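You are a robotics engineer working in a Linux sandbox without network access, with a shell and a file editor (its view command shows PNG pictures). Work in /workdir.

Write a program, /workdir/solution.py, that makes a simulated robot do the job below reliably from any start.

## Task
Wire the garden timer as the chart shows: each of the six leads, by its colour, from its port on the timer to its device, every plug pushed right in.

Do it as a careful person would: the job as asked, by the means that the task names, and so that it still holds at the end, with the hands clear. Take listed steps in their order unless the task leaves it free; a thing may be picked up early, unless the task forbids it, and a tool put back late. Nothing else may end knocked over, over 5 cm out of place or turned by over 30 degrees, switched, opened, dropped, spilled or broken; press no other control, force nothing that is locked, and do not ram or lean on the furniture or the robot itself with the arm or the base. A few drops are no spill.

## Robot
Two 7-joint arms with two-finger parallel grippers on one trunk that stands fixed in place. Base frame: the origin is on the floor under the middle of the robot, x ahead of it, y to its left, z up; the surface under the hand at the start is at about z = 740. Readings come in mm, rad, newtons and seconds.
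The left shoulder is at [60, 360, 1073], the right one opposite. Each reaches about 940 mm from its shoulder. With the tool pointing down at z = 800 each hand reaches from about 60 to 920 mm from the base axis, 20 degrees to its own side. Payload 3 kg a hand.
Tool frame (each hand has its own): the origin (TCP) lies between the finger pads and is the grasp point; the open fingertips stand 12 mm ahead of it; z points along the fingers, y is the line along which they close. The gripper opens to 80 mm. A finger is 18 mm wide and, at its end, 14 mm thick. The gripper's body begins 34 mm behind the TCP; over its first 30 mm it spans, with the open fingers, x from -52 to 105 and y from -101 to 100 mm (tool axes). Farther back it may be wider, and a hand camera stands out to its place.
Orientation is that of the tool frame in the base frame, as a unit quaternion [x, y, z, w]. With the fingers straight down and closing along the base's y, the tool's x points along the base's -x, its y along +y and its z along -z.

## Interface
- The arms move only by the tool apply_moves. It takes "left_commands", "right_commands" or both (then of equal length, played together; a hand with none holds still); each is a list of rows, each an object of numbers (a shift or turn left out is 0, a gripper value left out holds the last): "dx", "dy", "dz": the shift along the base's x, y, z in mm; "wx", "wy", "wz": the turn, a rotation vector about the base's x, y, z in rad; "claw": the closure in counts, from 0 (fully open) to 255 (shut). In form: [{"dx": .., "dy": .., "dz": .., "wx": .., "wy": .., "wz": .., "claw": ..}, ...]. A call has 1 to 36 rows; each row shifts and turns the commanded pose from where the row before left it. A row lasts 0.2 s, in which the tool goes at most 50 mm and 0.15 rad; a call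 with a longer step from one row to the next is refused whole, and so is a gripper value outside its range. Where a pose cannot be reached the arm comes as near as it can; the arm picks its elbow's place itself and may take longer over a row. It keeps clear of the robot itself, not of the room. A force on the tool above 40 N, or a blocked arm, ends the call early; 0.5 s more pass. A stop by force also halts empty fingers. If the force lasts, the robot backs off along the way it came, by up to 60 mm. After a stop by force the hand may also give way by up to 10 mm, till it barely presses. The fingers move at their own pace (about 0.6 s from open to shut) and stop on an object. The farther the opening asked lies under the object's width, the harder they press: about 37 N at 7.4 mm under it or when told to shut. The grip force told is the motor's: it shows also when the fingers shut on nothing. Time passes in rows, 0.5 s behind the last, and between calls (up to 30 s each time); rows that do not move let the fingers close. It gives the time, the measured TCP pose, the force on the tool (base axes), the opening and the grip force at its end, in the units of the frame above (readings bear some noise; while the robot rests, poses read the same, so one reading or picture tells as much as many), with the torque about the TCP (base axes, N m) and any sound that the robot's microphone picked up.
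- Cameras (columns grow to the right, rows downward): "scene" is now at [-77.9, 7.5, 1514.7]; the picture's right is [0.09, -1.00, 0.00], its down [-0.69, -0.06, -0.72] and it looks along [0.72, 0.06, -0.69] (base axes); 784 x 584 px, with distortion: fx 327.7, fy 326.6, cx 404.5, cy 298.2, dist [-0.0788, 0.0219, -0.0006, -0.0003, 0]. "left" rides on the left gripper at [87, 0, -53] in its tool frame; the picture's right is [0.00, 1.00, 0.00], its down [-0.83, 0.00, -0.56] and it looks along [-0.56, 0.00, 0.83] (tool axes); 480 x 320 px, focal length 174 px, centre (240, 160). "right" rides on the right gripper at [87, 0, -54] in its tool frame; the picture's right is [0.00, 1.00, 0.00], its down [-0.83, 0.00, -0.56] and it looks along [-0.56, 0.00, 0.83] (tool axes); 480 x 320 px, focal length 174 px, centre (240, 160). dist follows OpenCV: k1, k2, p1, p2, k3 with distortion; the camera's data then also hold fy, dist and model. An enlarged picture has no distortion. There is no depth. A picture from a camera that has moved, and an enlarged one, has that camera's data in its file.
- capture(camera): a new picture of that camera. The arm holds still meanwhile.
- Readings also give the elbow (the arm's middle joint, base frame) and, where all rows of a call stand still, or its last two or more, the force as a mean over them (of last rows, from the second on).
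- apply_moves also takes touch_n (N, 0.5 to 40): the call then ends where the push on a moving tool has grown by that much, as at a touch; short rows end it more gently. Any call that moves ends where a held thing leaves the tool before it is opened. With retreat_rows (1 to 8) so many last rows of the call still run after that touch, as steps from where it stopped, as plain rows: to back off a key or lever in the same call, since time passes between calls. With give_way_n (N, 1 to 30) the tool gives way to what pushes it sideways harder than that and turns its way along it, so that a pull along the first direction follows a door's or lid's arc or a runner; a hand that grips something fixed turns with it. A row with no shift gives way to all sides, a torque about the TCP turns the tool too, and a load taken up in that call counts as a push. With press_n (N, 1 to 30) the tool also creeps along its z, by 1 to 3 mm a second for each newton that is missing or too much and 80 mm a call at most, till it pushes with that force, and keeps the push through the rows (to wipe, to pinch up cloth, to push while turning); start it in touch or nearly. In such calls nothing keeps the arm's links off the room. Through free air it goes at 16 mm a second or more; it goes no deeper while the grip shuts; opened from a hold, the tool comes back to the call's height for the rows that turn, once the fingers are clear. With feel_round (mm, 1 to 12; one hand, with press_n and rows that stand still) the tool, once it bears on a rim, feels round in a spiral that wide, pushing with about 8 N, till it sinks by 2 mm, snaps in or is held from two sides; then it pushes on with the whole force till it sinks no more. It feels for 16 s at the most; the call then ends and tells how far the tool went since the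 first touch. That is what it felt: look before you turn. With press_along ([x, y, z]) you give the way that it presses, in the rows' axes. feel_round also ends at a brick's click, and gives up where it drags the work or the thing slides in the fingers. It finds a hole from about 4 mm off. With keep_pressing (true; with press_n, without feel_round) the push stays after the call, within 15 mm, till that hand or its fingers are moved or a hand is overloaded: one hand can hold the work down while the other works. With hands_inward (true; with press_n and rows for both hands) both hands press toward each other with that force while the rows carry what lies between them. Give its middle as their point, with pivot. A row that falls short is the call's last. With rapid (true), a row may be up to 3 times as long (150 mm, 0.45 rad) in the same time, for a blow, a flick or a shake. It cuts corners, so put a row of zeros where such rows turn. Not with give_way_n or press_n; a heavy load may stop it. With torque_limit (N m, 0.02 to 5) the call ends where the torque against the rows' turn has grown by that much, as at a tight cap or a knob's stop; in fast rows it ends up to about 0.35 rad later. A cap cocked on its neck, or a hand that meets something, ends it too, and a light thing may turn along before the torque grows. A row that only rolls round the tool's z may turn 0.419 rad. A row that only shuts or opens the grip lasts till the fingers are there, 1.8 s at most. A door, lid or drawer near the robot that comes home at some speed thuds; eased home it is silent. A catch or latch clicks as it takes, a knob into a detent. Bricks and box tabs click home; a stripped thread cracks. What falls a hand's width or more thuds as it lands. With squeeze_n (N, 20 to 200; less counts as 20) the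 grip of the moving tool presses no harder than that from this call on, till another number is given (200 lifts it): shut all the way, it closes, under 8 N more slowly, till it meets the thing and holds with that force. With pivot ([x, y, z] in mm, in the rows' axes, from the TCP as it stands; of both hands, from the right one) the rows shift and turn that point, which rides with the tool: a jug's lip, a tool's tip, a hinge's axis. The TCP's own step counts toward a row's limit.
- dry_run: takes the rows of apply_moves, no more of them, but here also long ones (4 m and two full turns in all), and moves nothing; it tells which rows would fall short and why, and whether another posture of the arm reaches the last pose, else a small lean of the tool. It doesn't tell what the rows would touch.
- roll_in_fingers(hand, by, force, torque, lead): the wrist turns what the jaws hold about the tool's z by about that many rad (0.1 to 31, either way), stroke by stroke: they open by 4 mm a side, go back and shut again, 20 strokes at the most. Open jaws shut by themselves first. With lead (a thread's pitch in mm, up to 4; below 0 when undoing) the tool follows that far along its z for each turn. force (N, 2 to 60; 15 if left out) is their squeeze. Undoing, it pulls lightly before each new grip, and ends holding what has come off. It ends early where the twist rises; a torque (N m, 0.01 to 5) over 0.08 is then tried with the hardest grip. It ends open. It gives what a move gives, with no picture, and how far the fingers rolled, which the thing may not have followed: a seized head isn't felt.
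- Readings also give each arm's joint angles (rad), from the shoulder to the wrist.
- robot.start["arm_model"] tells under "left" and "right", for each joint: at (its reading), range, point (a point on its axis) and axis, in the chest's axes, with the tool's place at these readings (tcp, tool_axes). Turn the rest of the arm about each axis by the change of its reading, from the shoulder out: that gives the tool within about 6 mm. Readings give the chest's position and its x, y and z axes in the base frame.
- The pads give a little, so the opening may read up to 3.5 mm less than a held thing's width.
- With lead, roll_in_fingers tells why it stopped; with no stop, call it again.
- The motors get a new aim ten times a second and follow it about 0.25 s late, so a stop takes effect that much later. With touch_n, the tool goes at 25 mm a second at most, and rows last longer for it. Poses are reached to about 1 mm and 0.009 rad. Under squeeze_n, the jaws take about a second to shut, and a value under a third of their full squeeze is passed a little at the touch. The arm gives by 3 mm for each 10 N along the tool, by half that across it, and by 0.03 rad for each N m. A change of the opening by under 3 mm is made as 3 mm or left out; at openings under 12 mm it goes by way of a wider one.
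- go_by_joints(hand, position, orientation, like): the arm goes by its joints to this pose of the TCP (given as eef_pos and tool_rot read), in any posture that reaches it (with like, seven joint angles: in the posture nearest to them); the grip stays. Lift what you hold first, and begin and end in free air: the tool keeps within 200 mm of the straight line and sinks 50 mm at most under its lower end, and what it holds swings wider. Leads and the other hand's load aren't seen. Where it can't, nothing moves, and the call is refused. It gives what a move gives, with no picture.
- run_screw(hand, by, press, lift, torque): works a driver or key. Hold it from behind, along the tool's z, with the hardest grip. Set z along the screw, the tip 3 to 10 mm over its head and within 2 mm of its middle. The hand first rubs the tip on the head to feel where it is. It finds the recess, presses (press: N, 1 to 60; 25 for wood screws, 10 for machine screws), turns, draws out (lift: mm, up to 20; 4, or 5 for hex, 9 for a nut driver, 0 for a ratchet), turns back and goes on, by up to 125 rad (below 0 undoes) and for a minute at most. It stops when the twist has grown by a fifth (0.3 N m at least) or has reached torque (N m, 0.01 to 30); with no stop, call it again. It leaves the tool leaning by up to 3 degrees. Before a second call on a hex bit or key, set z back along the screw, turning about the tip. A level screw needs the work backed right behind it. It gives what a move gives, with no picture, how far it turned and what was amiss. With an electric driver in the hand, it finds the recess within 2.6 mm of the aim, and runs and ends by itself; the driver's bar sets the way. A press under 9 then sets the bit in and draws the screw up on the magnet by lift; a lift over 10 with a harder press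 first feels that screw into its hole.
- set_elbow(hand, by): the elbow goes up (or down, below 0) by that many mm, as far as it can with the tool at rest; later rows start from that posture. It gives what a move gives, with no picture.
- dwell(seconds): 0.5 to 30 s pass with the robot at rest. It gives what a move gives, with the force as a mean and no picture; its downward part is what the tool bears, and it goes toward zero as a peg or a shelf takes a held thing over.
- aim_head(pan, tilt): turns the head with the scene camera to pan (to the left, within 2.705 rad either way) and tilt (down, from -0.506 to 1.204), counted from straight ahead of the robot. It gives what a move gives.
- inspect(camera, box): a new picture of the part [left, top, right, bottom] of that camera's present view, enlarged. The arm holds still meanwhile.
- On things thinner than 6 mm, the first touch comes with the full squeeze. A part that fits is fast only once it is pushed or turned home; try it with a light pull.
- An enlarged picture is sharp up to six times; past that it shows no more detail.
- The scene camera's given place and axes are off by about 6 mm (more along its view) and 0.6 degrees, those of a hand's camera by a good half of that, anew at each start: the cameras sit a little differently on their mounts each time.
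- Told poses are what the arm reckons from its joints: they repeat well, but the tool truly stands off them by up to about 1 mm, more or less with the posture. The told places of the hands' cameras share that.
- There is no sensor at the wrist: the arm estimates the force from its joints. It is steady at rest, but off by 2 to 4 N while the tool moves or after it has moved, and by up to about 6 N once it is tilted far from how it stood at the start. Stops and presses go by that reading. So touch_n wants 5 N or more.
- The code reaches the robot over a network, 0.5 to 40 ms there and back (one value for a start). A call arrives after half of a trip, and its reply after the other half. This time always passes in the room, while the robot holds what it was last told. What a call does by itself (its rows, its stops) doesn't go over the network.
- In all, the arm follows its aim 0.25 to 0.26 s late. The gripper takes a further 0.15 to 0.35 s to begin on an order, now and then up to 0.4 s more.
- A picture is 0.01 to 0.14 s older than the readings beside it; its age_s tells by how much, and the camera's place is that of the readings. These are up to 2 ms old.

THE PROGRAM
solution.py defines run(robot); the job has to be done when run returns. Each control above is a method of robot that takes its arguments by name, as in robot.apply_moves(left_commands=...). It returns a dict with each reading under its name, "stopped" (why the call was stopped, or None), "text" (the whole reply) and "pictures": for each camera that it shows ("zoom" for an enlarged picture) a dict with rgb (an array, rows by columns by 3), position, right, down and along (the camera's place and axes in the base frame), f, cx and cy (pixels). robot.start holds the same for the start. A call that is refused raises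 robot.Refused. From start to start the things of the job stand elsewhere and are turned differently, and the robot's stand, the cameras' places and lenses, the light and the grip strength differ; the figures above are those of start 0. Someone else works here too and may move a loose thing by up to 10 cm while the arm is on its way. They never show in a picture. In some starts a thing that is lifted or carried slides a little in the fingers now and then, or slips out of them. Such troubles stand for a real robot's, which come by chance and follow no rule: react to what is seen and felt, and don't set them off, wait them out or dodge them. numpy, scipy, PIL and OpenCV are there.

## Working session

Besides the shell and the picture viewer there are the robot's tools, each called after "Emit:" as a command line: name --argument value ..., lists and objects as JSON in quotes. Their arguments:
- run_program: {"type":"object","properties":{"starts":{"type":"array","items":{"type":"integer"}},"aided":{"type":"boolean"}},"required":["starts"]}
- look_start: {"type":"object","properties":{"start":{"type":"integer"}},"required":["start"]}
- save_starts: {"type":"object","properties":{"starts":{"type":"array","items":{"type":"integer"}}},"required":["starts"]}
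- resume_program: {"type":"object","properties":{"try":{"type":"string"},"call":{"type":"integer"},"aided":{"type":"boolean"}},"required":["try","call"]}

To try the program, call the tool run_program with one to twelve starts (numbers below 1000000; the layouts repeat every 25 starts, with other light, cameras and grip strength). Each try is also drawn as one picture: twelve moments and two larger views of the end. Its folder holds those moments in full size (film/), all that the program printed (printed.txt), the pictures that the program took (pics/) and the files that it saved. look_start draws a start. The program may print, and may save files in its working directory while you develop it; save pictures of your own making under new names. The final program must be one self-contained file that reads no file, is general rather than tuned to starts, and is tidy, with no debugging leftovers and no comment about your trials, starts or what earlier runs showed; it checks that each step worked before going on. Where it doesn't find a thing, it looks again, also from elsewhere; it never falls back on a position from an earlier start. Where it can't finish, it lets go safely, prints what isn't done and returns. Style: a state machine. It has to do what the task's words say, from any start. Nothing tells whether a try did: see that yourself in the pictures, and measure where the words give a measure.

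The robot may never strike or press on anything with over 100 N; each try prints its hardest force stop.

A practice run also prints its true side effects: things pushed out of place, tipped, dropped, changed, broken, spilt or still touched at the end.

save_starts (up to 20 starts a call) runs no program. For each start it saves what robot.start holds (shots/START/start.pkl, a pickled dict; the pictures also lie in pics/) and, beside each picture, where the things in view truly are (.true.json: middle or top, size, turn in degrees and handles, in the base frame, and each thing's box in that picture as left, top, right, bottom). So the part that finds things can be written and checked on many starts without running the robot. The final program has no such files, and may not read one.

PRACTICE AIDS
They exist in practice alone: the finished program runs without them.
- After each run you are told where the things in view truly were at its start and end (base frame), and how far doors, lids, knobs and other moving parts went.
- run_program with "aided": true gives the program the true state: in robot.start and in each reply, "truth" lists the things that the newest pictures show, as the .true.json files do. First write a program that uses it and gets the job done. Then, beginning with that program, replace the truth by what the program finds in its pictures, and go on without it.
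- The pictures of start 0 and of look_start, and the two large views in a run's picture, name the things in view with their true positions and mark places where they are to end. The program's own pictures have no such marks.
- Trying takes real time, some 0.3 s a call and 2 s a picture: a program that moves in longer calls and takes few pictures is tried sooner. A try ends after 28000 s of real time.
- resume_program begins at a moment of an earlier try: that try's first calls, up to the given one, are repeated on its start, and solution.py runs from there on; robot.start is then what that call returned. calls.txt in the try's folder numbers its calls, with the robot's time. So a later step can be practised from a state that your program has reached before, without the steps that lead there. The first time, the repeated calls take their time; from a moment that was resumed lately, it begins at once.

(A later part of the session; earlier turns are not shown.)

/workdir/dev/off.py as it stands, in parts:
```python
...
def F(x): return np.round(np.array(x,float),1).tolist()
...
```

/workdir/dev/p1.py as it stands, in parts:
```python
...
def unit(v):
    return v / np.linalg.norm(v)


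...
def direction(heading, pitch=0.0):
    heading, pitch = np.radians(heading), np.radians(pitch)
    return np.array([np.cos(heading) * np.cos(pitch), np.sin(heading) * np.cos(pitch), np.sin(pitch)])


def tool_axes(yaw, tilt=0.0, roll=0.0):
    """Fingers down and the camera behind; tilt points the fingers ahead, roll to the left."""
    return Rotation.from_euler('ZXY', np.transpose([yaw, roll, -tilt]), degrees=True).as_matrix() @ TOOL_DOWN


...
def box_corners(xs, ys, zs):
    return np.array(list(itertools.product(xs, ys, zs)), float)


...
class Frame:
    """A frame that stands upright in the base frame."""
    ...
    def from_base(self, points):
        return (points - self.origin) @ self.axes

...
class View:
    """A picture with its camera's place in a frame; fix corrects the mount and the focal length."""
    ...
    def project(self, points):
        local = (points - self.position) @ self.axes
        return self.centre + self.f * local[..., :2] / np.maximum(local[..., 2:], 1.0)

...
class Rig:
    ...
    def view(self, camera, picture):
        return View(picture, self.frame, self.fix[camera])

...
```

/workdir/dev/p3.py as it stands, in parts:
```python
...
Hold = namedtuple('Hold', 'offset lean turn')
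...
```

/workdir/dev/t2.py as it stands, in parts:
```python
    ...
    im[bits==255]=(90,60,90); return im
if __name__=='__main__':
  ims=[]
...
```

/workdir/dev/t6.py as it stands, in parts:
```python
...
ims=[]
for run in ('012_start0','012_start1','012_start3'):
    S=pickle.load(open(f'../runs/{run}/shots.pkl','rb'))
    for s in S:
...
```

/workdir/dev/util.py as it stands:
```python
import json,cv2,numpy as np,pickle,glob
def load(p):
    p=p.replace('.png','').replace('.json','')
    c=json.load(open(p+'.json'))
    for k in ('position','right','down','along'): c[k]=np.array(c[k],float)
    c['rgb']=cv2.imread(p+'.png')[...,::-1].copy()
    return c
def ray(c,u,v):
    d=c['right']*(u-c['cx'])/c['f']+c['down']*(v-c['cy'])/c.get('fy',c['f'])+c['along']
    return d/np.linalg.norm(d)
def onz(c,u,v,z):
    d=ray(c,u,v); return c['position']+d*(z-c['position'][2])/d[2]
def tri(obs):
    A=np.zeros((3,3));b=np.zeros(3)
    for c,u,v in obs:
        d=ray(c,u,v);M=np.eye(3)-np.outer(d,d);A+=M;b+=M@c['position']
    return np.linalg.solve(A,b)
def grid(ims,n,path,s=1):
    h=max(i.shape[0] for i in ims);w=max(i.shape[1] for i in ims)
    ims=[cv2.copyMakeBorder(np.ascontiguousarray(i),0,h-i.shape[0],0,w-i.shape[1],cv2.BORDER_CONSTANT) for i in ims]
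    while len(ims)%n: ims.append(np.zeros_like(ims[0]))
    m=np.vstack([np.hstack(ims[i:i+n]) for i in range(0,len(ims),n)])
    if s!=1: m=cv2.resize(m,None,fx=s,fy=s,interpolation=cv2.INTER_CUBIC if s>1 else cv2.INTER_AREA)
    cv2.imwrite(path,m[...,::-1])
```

View /workdir/dev/v/a.png

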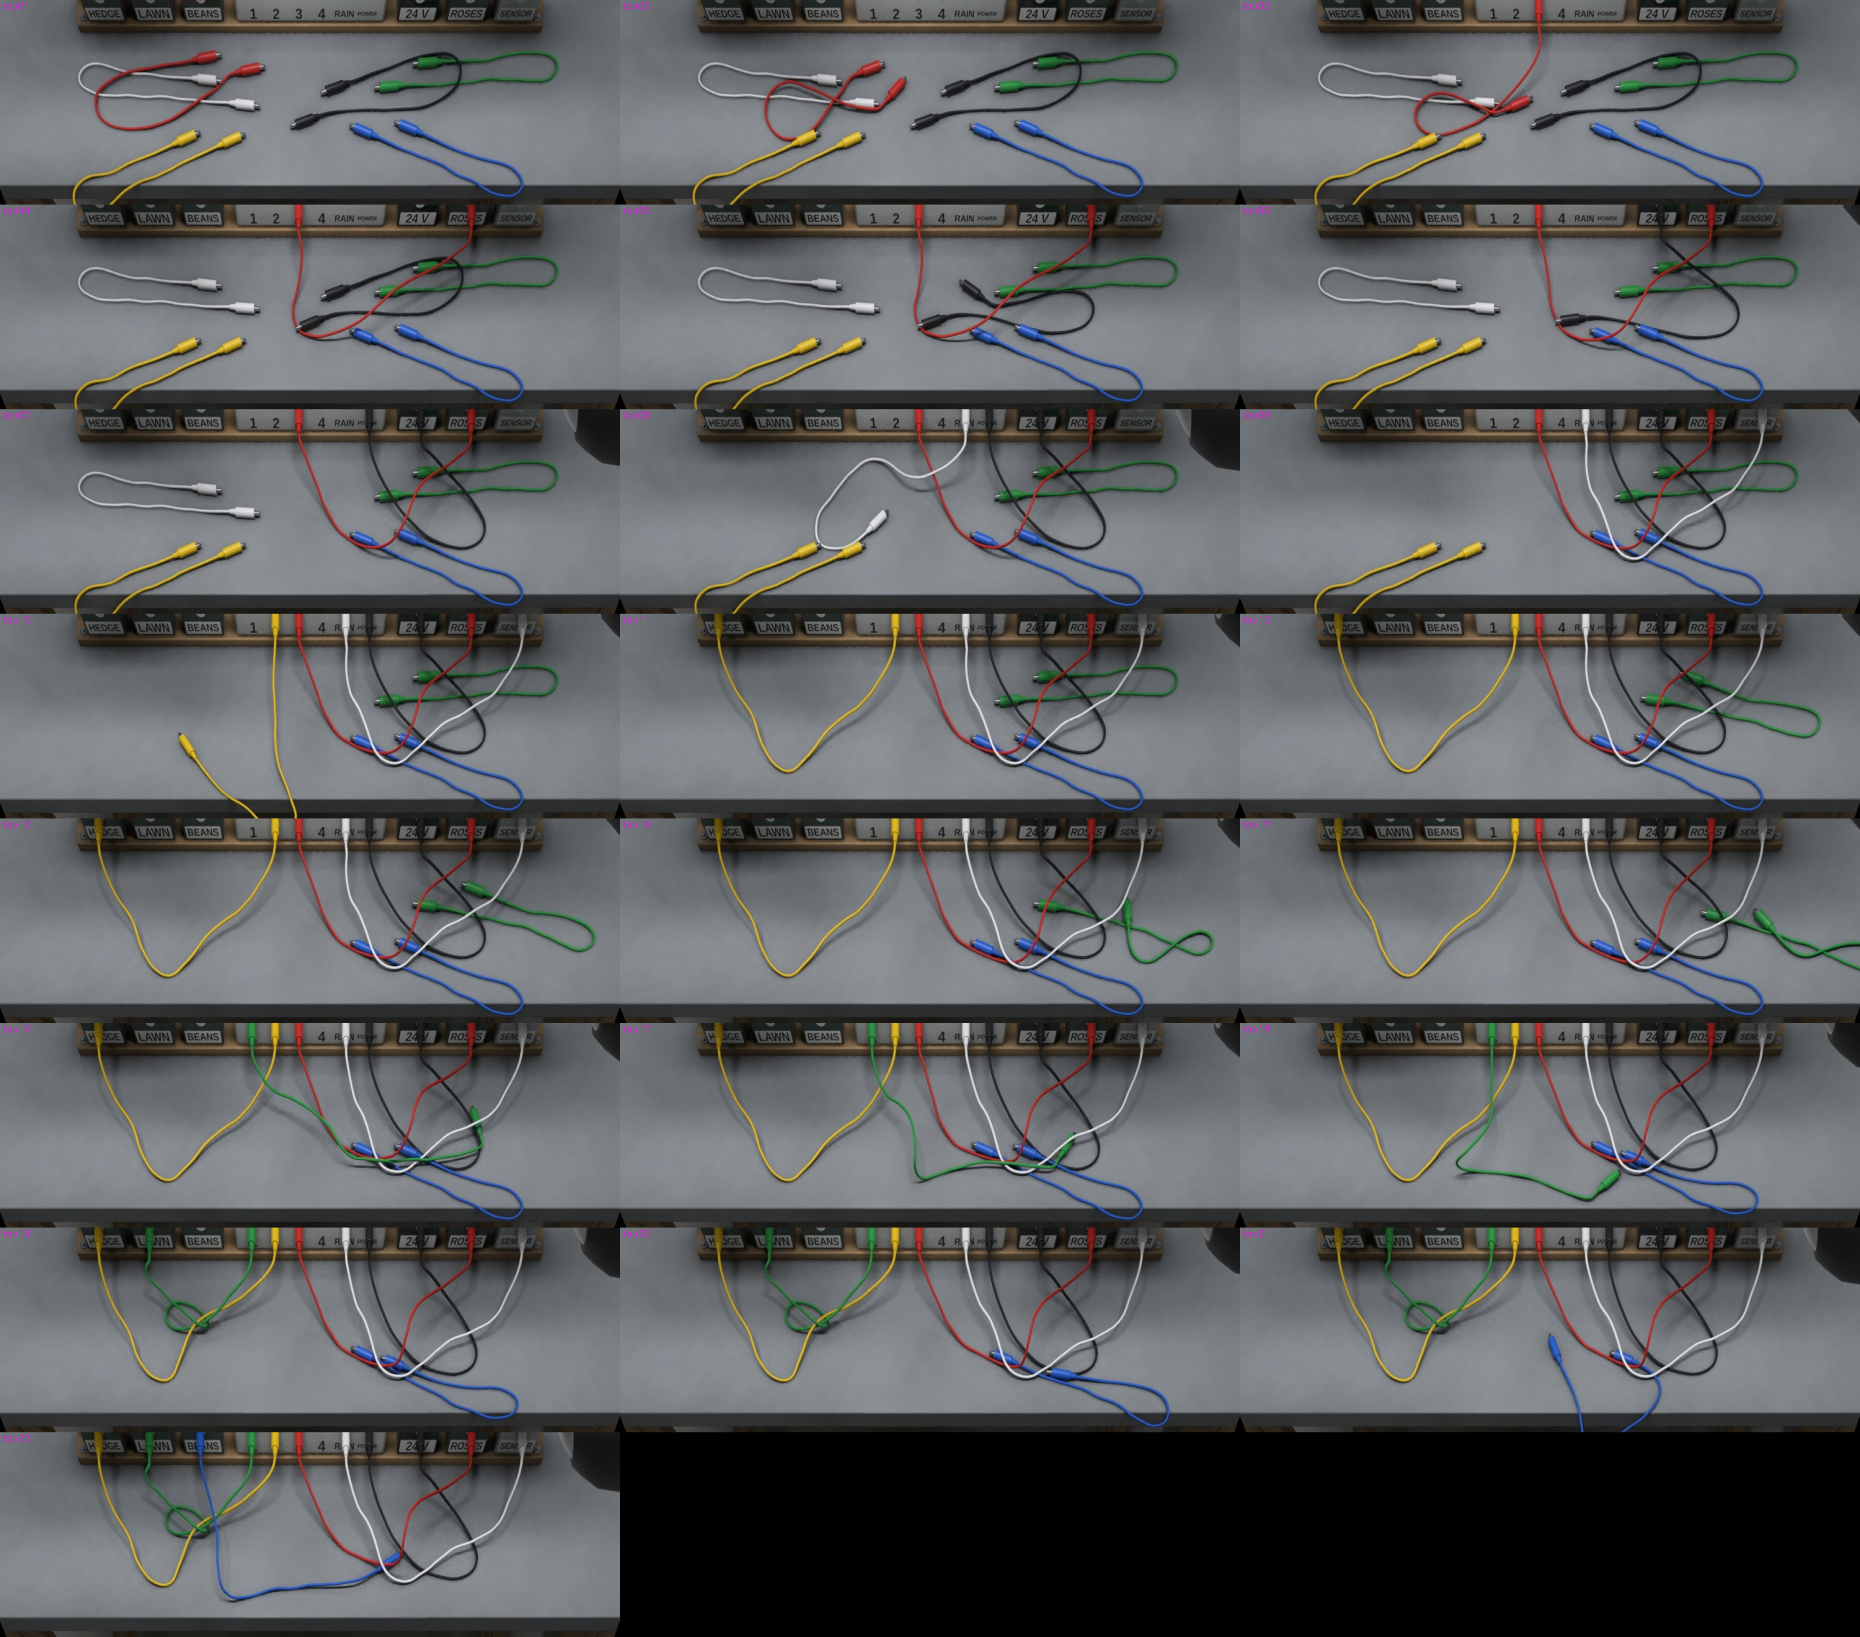

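View /workdir/dev/v/b.png

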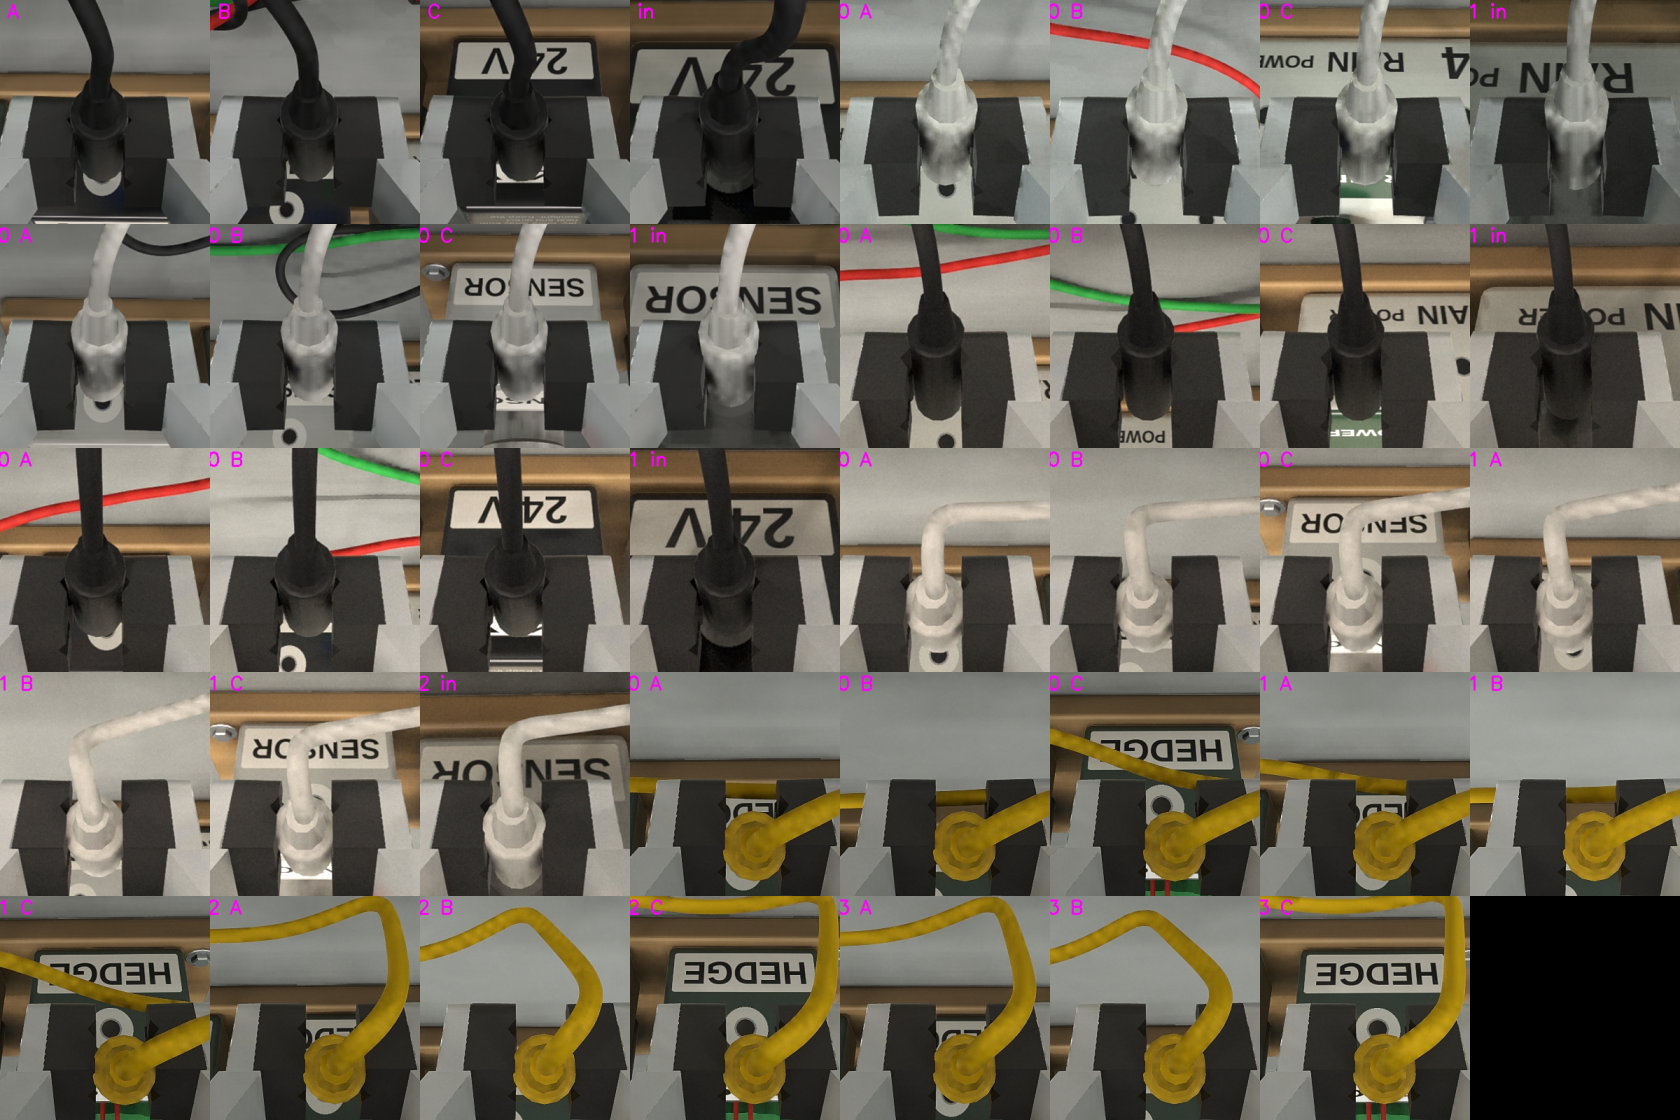

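```bash
cd /workdir/dev; cat > t7.py <<'E'
from off import *
def edge_strength(view):
    """structure of log colour: returns gradient images"""
    rgb=np.log(cv2.GaussianBlur(view.rgb.astype(np.float32),(0,0),1.3)+12)
    gx,gy=cv2.Sobel(rgb,cv2.CV_32F,1,0,scale=1/8),cv2.Sobel(rgb,cv2.CV_32F,0,1,scale=1/8)
    xx,yy,xy=(gx*gx).mean(2),(gy*gy).mean(2),(gx*gy).mean(2)
    t=np.dstack([xx-yy,2*xy]); m=np.sqrt(np.linalg.norm(t,axis=2,keepdims=True))+1e-9
    return t/m**2*(m/(m+SAT))
SAT=0.015
def rims():
    P=[]
    for along,r,angles,w in ((15.5,6,np.arange(-55,56,5),1.3),(-15.5,6,np.arange(-170,181,10),1.0),(-25.5,3,np.arange(-80,81,16),0.7),(-15.5,4,np.r_[-120:-49:15,50:121:15],0.4)):
        for a in np.radians(angles): P.append((along,r*np.sin(a),r*np.cos(a),np.cos(a),-np.sin(a),w))
    return np.array(P)
RIMS=rims()
def score(views,fields,poses,RIMS=RIMS):
    # poses: centre xyz, heading, pitch (offsets are added per view)
    tot=0
    for (v,shift),fld in zip(views,fields):
        ax=direction(poses[:,3],poses[:,4]).T[:,None]; ac=direction(poses[:,3]+90,0*poses[:,4]).T[:,None]; up=np.cross(ax,ac)
        p=poses[:,None,:3]+shift+RIMS[:,:1]*ax+RIMS[:,1:2]*ac+RIMS[:,2:3]*up
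        uv=v.project(p); t=v.project(p+0.2*(RIMS[:,3:4]*ac+RIMS[:,4:5]*up))-uv
        t/=np.linalg.norm(t,axis=2,keepdims=True)+1e-9
        f=cv2.remap(fld,uv.astype(np.float32),None,cv2.INTER_LINEAR)
        s=-(f[...,0]*(t[...,0]**2-t[...,1]**2)+f[...,1]*2*t[...,0]*t[...,1])
        tot=tot+(np.maximum(s,-0.2)*RIMS[:,5]).sum(1)/RIMS[:,5].sum()
    return tot/len(views)
def fit(shots):
    s=shots[0]; fr=Frame(*s['frame']); hold=Hold(*s['hold']); here=s['pose']; ax=tool_axes(*here[3:])
    V=[(View(x['picture'],fr,x['fix']),x['pose'][:3]+tool_axes(*x['pose'][3:])@hold.offset-here[:3]-ax@hold.offset) for x in shots]
    Fs=[edge_strength(v).astype(np.float32) for v,_ in V]
    c0=here[:3]+ax@hold.offset; p0=here[4]-hold.lean
    eye=unit(c0-V[0][0].position); perp=unit(np.cross(eye,direction(here[3]+90))); lat=direction(here[3]+90)
    def poses(st): return np.column_stack([c0+st[:,:1]*eye+st[:,1:2]*perp+st[:,2:3]*lat,here[3]+0*st[:,0],p0+st[:,3]])
    def pen(st): return 0.02*np.log1p((st[:,0]/3)**2+(st[:,1]/2)**2+(st[:,3]/5)**2)+0.01*st[:,2]**2
    G=box_corners(np.arange(-9,9.1,3),np.arange(-7,7.1,0.5),np.arange(-44,45,2.)); 
    G=np.column_stack([G[:,:2],0*G[:,0],G[:,2]])
    lat0=-hold.offset[1]; G[:,2]=0; c0=c0+ax[:,1]*lat0
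    Fb=[cv2.GaussianBlur(f,(0,0),1.5) for f in Fs]
    m=score(V,Fb,poses(G))-pen(G)
    rng=np.random.default_rng(0); best=G[np.argsort(-m)[:30]]
    for k in (1,0.6,0.35,0.2):
        st=np.vstack([best,np.repeat(best,25,0)+rng.normal(size=(750,4))*[1.5,.3,.4,1.3]*np.array(k)])
        m=score(V,Fs,poses(st))-pen(st); best=st[np.argsort(-m)[:30]]
    q=poses(best[:1]); return q[0],score(V,Fs,q)[0],V[0][0],c0,p0
if __name__=='__main__':
  ims=[]
  for run in ('012_start0','012_start1','012_start3'):
    S=pickle.load(open(f'../runs/{run}/shots.pkl','rb'))
    for i,s in enumerate(S):
        if s['tag']!='A': continue
        fr=Frame(*s['frame']); o=f"{run[-1]} R{s['round']:2d} {s['colour'][:3]} "
        t0=time.time()
        for k,sub in enumerate((S[i:i+1],S[i:i+3])):
            q,sc,v,c0,p0=fit(sub)
            if s['truth']:
                tc=fr.from_base(np.array(s['truth']['centre'])); tp=s['truth']['tilt']-90
            else: tc,tp=c0,p0
            if k==0: o+=f"prior {F(c0-tc)} p{p0:.0f} true p{tp:.0f}"
            o+=f" | {F(q[:3]-tc)} p{q[4]:.0f} s{sc:.2f}"
        print(o)
        im=v.rgb.copy(); ax=direction(q[3],q[4]); ac=direction(q[3]+90); up=np.cross(ax,ac)
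        for u in v.project(q[:3]+RIMS[:,:1]*ax+RIMS[:,1:2]*ac+RIMS[:,2:3]*up): cv2.circle(im,tuple(np.round(u).astype(int)),1,(0,255,255),-1)
        cv2.putText(im,o[:5],(150,25),0,0.7,(255,0,255),2); ims.append(im[:,140:340])
  print(time.time()-t0)
  grid(ims,10,'v/a.png',0.9)
E
python t7.py
```

```text
0 R 3 red prior [1.0, 1.3, 0.2] p0 true p0 | [2.6, 0.7, -0.1] p-1 s0.58 | [5.3, 0.7, -1.3] p0 s0.59
0 R 4 red prior [-17.5, 0.4, 0.4] p-0 true p-2 | [-12.2, 1.4, 4.8] p-5 s0.56 | [-4.1, 0.8, 3.0] p-5 s0.54
0 R 6 red prior [1.4, 0.7, 0.6] p0 true p1 | [8.1, 0.9, -1.4] p1 s0.58 | [4.6, 1.2, -0.3] p-0 s0.54
0 R 9 bla prior [0.0, 0.0, 0.0] p0 true p0 | [4.4, 0.5, 0.7] p6 s0.63 | [4.2, 0.3, -0.7] p0 s0.53
0 R10 whi prior [1.4, 1.5, 1.3] p0 true p1 | [2.4, 1.4, 0.4] p1 s0.49 | [1.6, 1.2, 0.8] p-1 s0.39
0 R11 whi prior [0.1, -0.6, 1.8] p-0 true p1 | [2.2, 0.1, -1.0] p-4 s0.49 | [2.9, -0.1, -1.1] p-4 s0.43
0 R12 yel prior [-0.6, 1.4, 1.3] p0 true p1 | [2.1, 0.8, 0.7] p-0 s0.64 | [2.0, 0.9, 0.4] p-1 s0.61
0 R13 yel prior [1.8, 1.5, 0.1] p-0 true p0 | [4.5, 1.1, -0.5] p-1 s0.64 | [4.4, 1.1, -0.5] p-1 s0.63
1 R 3 red prior [2.1, -0.7, -0.8] p0 true p0 | [5.5, -0.2, -0.6] p0 s0.65 | [5.5, -0.4, -0.8] p0 s0.62
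1 R 4 red prior [1.6, -0.6, 0.1] p-0 true p0 | [3.7, -0.3, -0.3] p-0 s0.62 | [4.2, -0.4, -0.5] p0 s0.59
1 R 6 yel prior [0.8, 0.1, 1.1] p0 true p-3 | [4.6, 0.0, 0.1] p-3 s0.66 | [3.8, 0.3, 0.2] p-3 s0.65
1 R 7 gre prior [2.0, -0.1, 0.6] p1 true p1 | [5.2, -0.0, 0.1] p1 s0.68 | [4.7, 0.2, 0.2] p0 s0.62
1 R10 bla prior [0.0, 0.0, 0.0] p0 true p0 | [2.9, 0.3, -0.1] p-0 s0.71 | [3.3, 0.2, -0.4] p-0 s0.65
1 R11 bla prior [0.0, 0.0, 0.0] p-0 true p-0 | [4.5, 0.3, -0.0] p-2 s0.55 | [4.0, 0.3, 0.1] p-2 s0.52
1 R12 blu prior [1.0, 0.1, 0.8] p-0 true p2 | [3.5, 0.4, -0.3] p1 s0.65 | [3.2, 0.2, 0.2] p1 s0.60
1 R15 blu prior [2.5, -0.1, 0.2] p-0 true p0 | [3.0, -0.3, 2.5] p7 s0.65 | [3.3, -0.1, 0.1] p-1 s0.58
1 R17 gre prior [1.5, 0.4, -0.4] p0 true p2 | [5.2, 0.4, -1.1] p2 s0.60 | [3.3, 0.4, -0.6] p1 s0.58
1 R18 whi prior [-1.9, -0.8, 1.9] p-0 true p-8 | [5.4, -0.5, 0.0] p-8 s0.53 | [5.3, -0.5, -0.2] p-7 s0.52
1 R18 whi prior [-1.5, -0.5, 1.2] p-0 true p-8 | [3.6, -0.3, -2.1] p-14 s0.48 | [5.6, -0.2, -0.8] p-7 s0.54
1 R19 yel prior [-1.4, -0.1, -1.6] p0 true p-16 | [4.0, -0.3, 0.4] p-14 s0.65 | [3.8, -0.3, 0.4] p-14 s0.61
1 R19 yel prior [-1.2, 0.4, -1.6] p-0 true p-17 | [3.6, 0.4, 0.6] p-13 s0.66 | [3.5, 0.3, 0.6] p-13 s0.62
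1 R19 yel prior [-1.5, 0.1, -1.2] p-0 true p-16 | [3.8, 0.0, 0.3] p-14 s0.66 | [3.6, -0.0, 0.4] p-14 s0.60
1 R19 yel prior [-0.8, -0.2, -1.8] p-0 true p-16 | [3.6, -0.3, 0.2] p-14 s0.65 | [3.3, -0.3, 0.3] p-13 s0.60
3 R 2 red prior [1.5, 0.3, -0.0] p-0 true p1 | [3.2, -0.1, -0.9] p0 s0.65 | [7.6, -0.1, -2.9] p2 s0.60
3 R 3 red prior [1.8, 1.1, 1.3] p0 true p2 | [5.5, 0.0, -2.0] p1 s0.54 | [6.1, 0.4, -2.3] p1 s0.51
3 R 5 bla prior [0.0, 0.0, 0.0] p0 true p0 | [5.4, -0.6, -0.3] p-0 s0.62 | [5.9, -0.6, -0.1] p1 s0.57
3 R 6 bla prior [0.0, 0.0, 0.0] p0 true p0 | [3.8, -0.7, 1.1] p-2 s0.60 | [6.4, -0.8, 0.1] p-1 s0.59
3 R 7 whi prior [1.6, 0.7, 0.3] p0 true p4 | [2.8, 0.4, -0.2] p2 s0.61 | [3.3, 0.4, -0.4] p2 s0.52
3 R 8 whi prior [1.5, 1.0, 1.5] p0 true p4 | [1.8, 0.3, 0.8] p-3 s0.56 | [0.6, 0.4, 0.9] p-4 s0.49
3 R 9 yel prior [1.3, 0.2, 0.4] p-0 true p0 | [3.8, -0.4, -0.3] p-1 s0.62 | [3.4, -0.0, 0.0] p-1 s0.58
3 R10 yel prior [0.6, -0.1, 0.9] p0 true p1 | [2.0, -0.5, 2.3] p6 s0.66 | [2.5, -0.4, 0.2] p-1 s0.59
3 R15 gre prior [-1.1, 0.6, 1.1] p-0 true p-2 | [4.5, 0.1, 0.0] p-3 s0.61 | [4.9, -0.0, 0.1] p-3 s0.61
3 R18 gre prior [1.7, 0.2, 0.3] p0 true p2 | [4.2, 0.1, 1.4] p7 s0.61 | [4.1, -0.2, -0.5] p0 s0.48
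3 R21 blu prior [2.1, 0.4, 0.6] p0 true p1 | [4.5, 0.0, 0.2] p-0 s0.61 | [4.1, 0.1, 0.2] p-1 s0.55
0.6169095039367676
```

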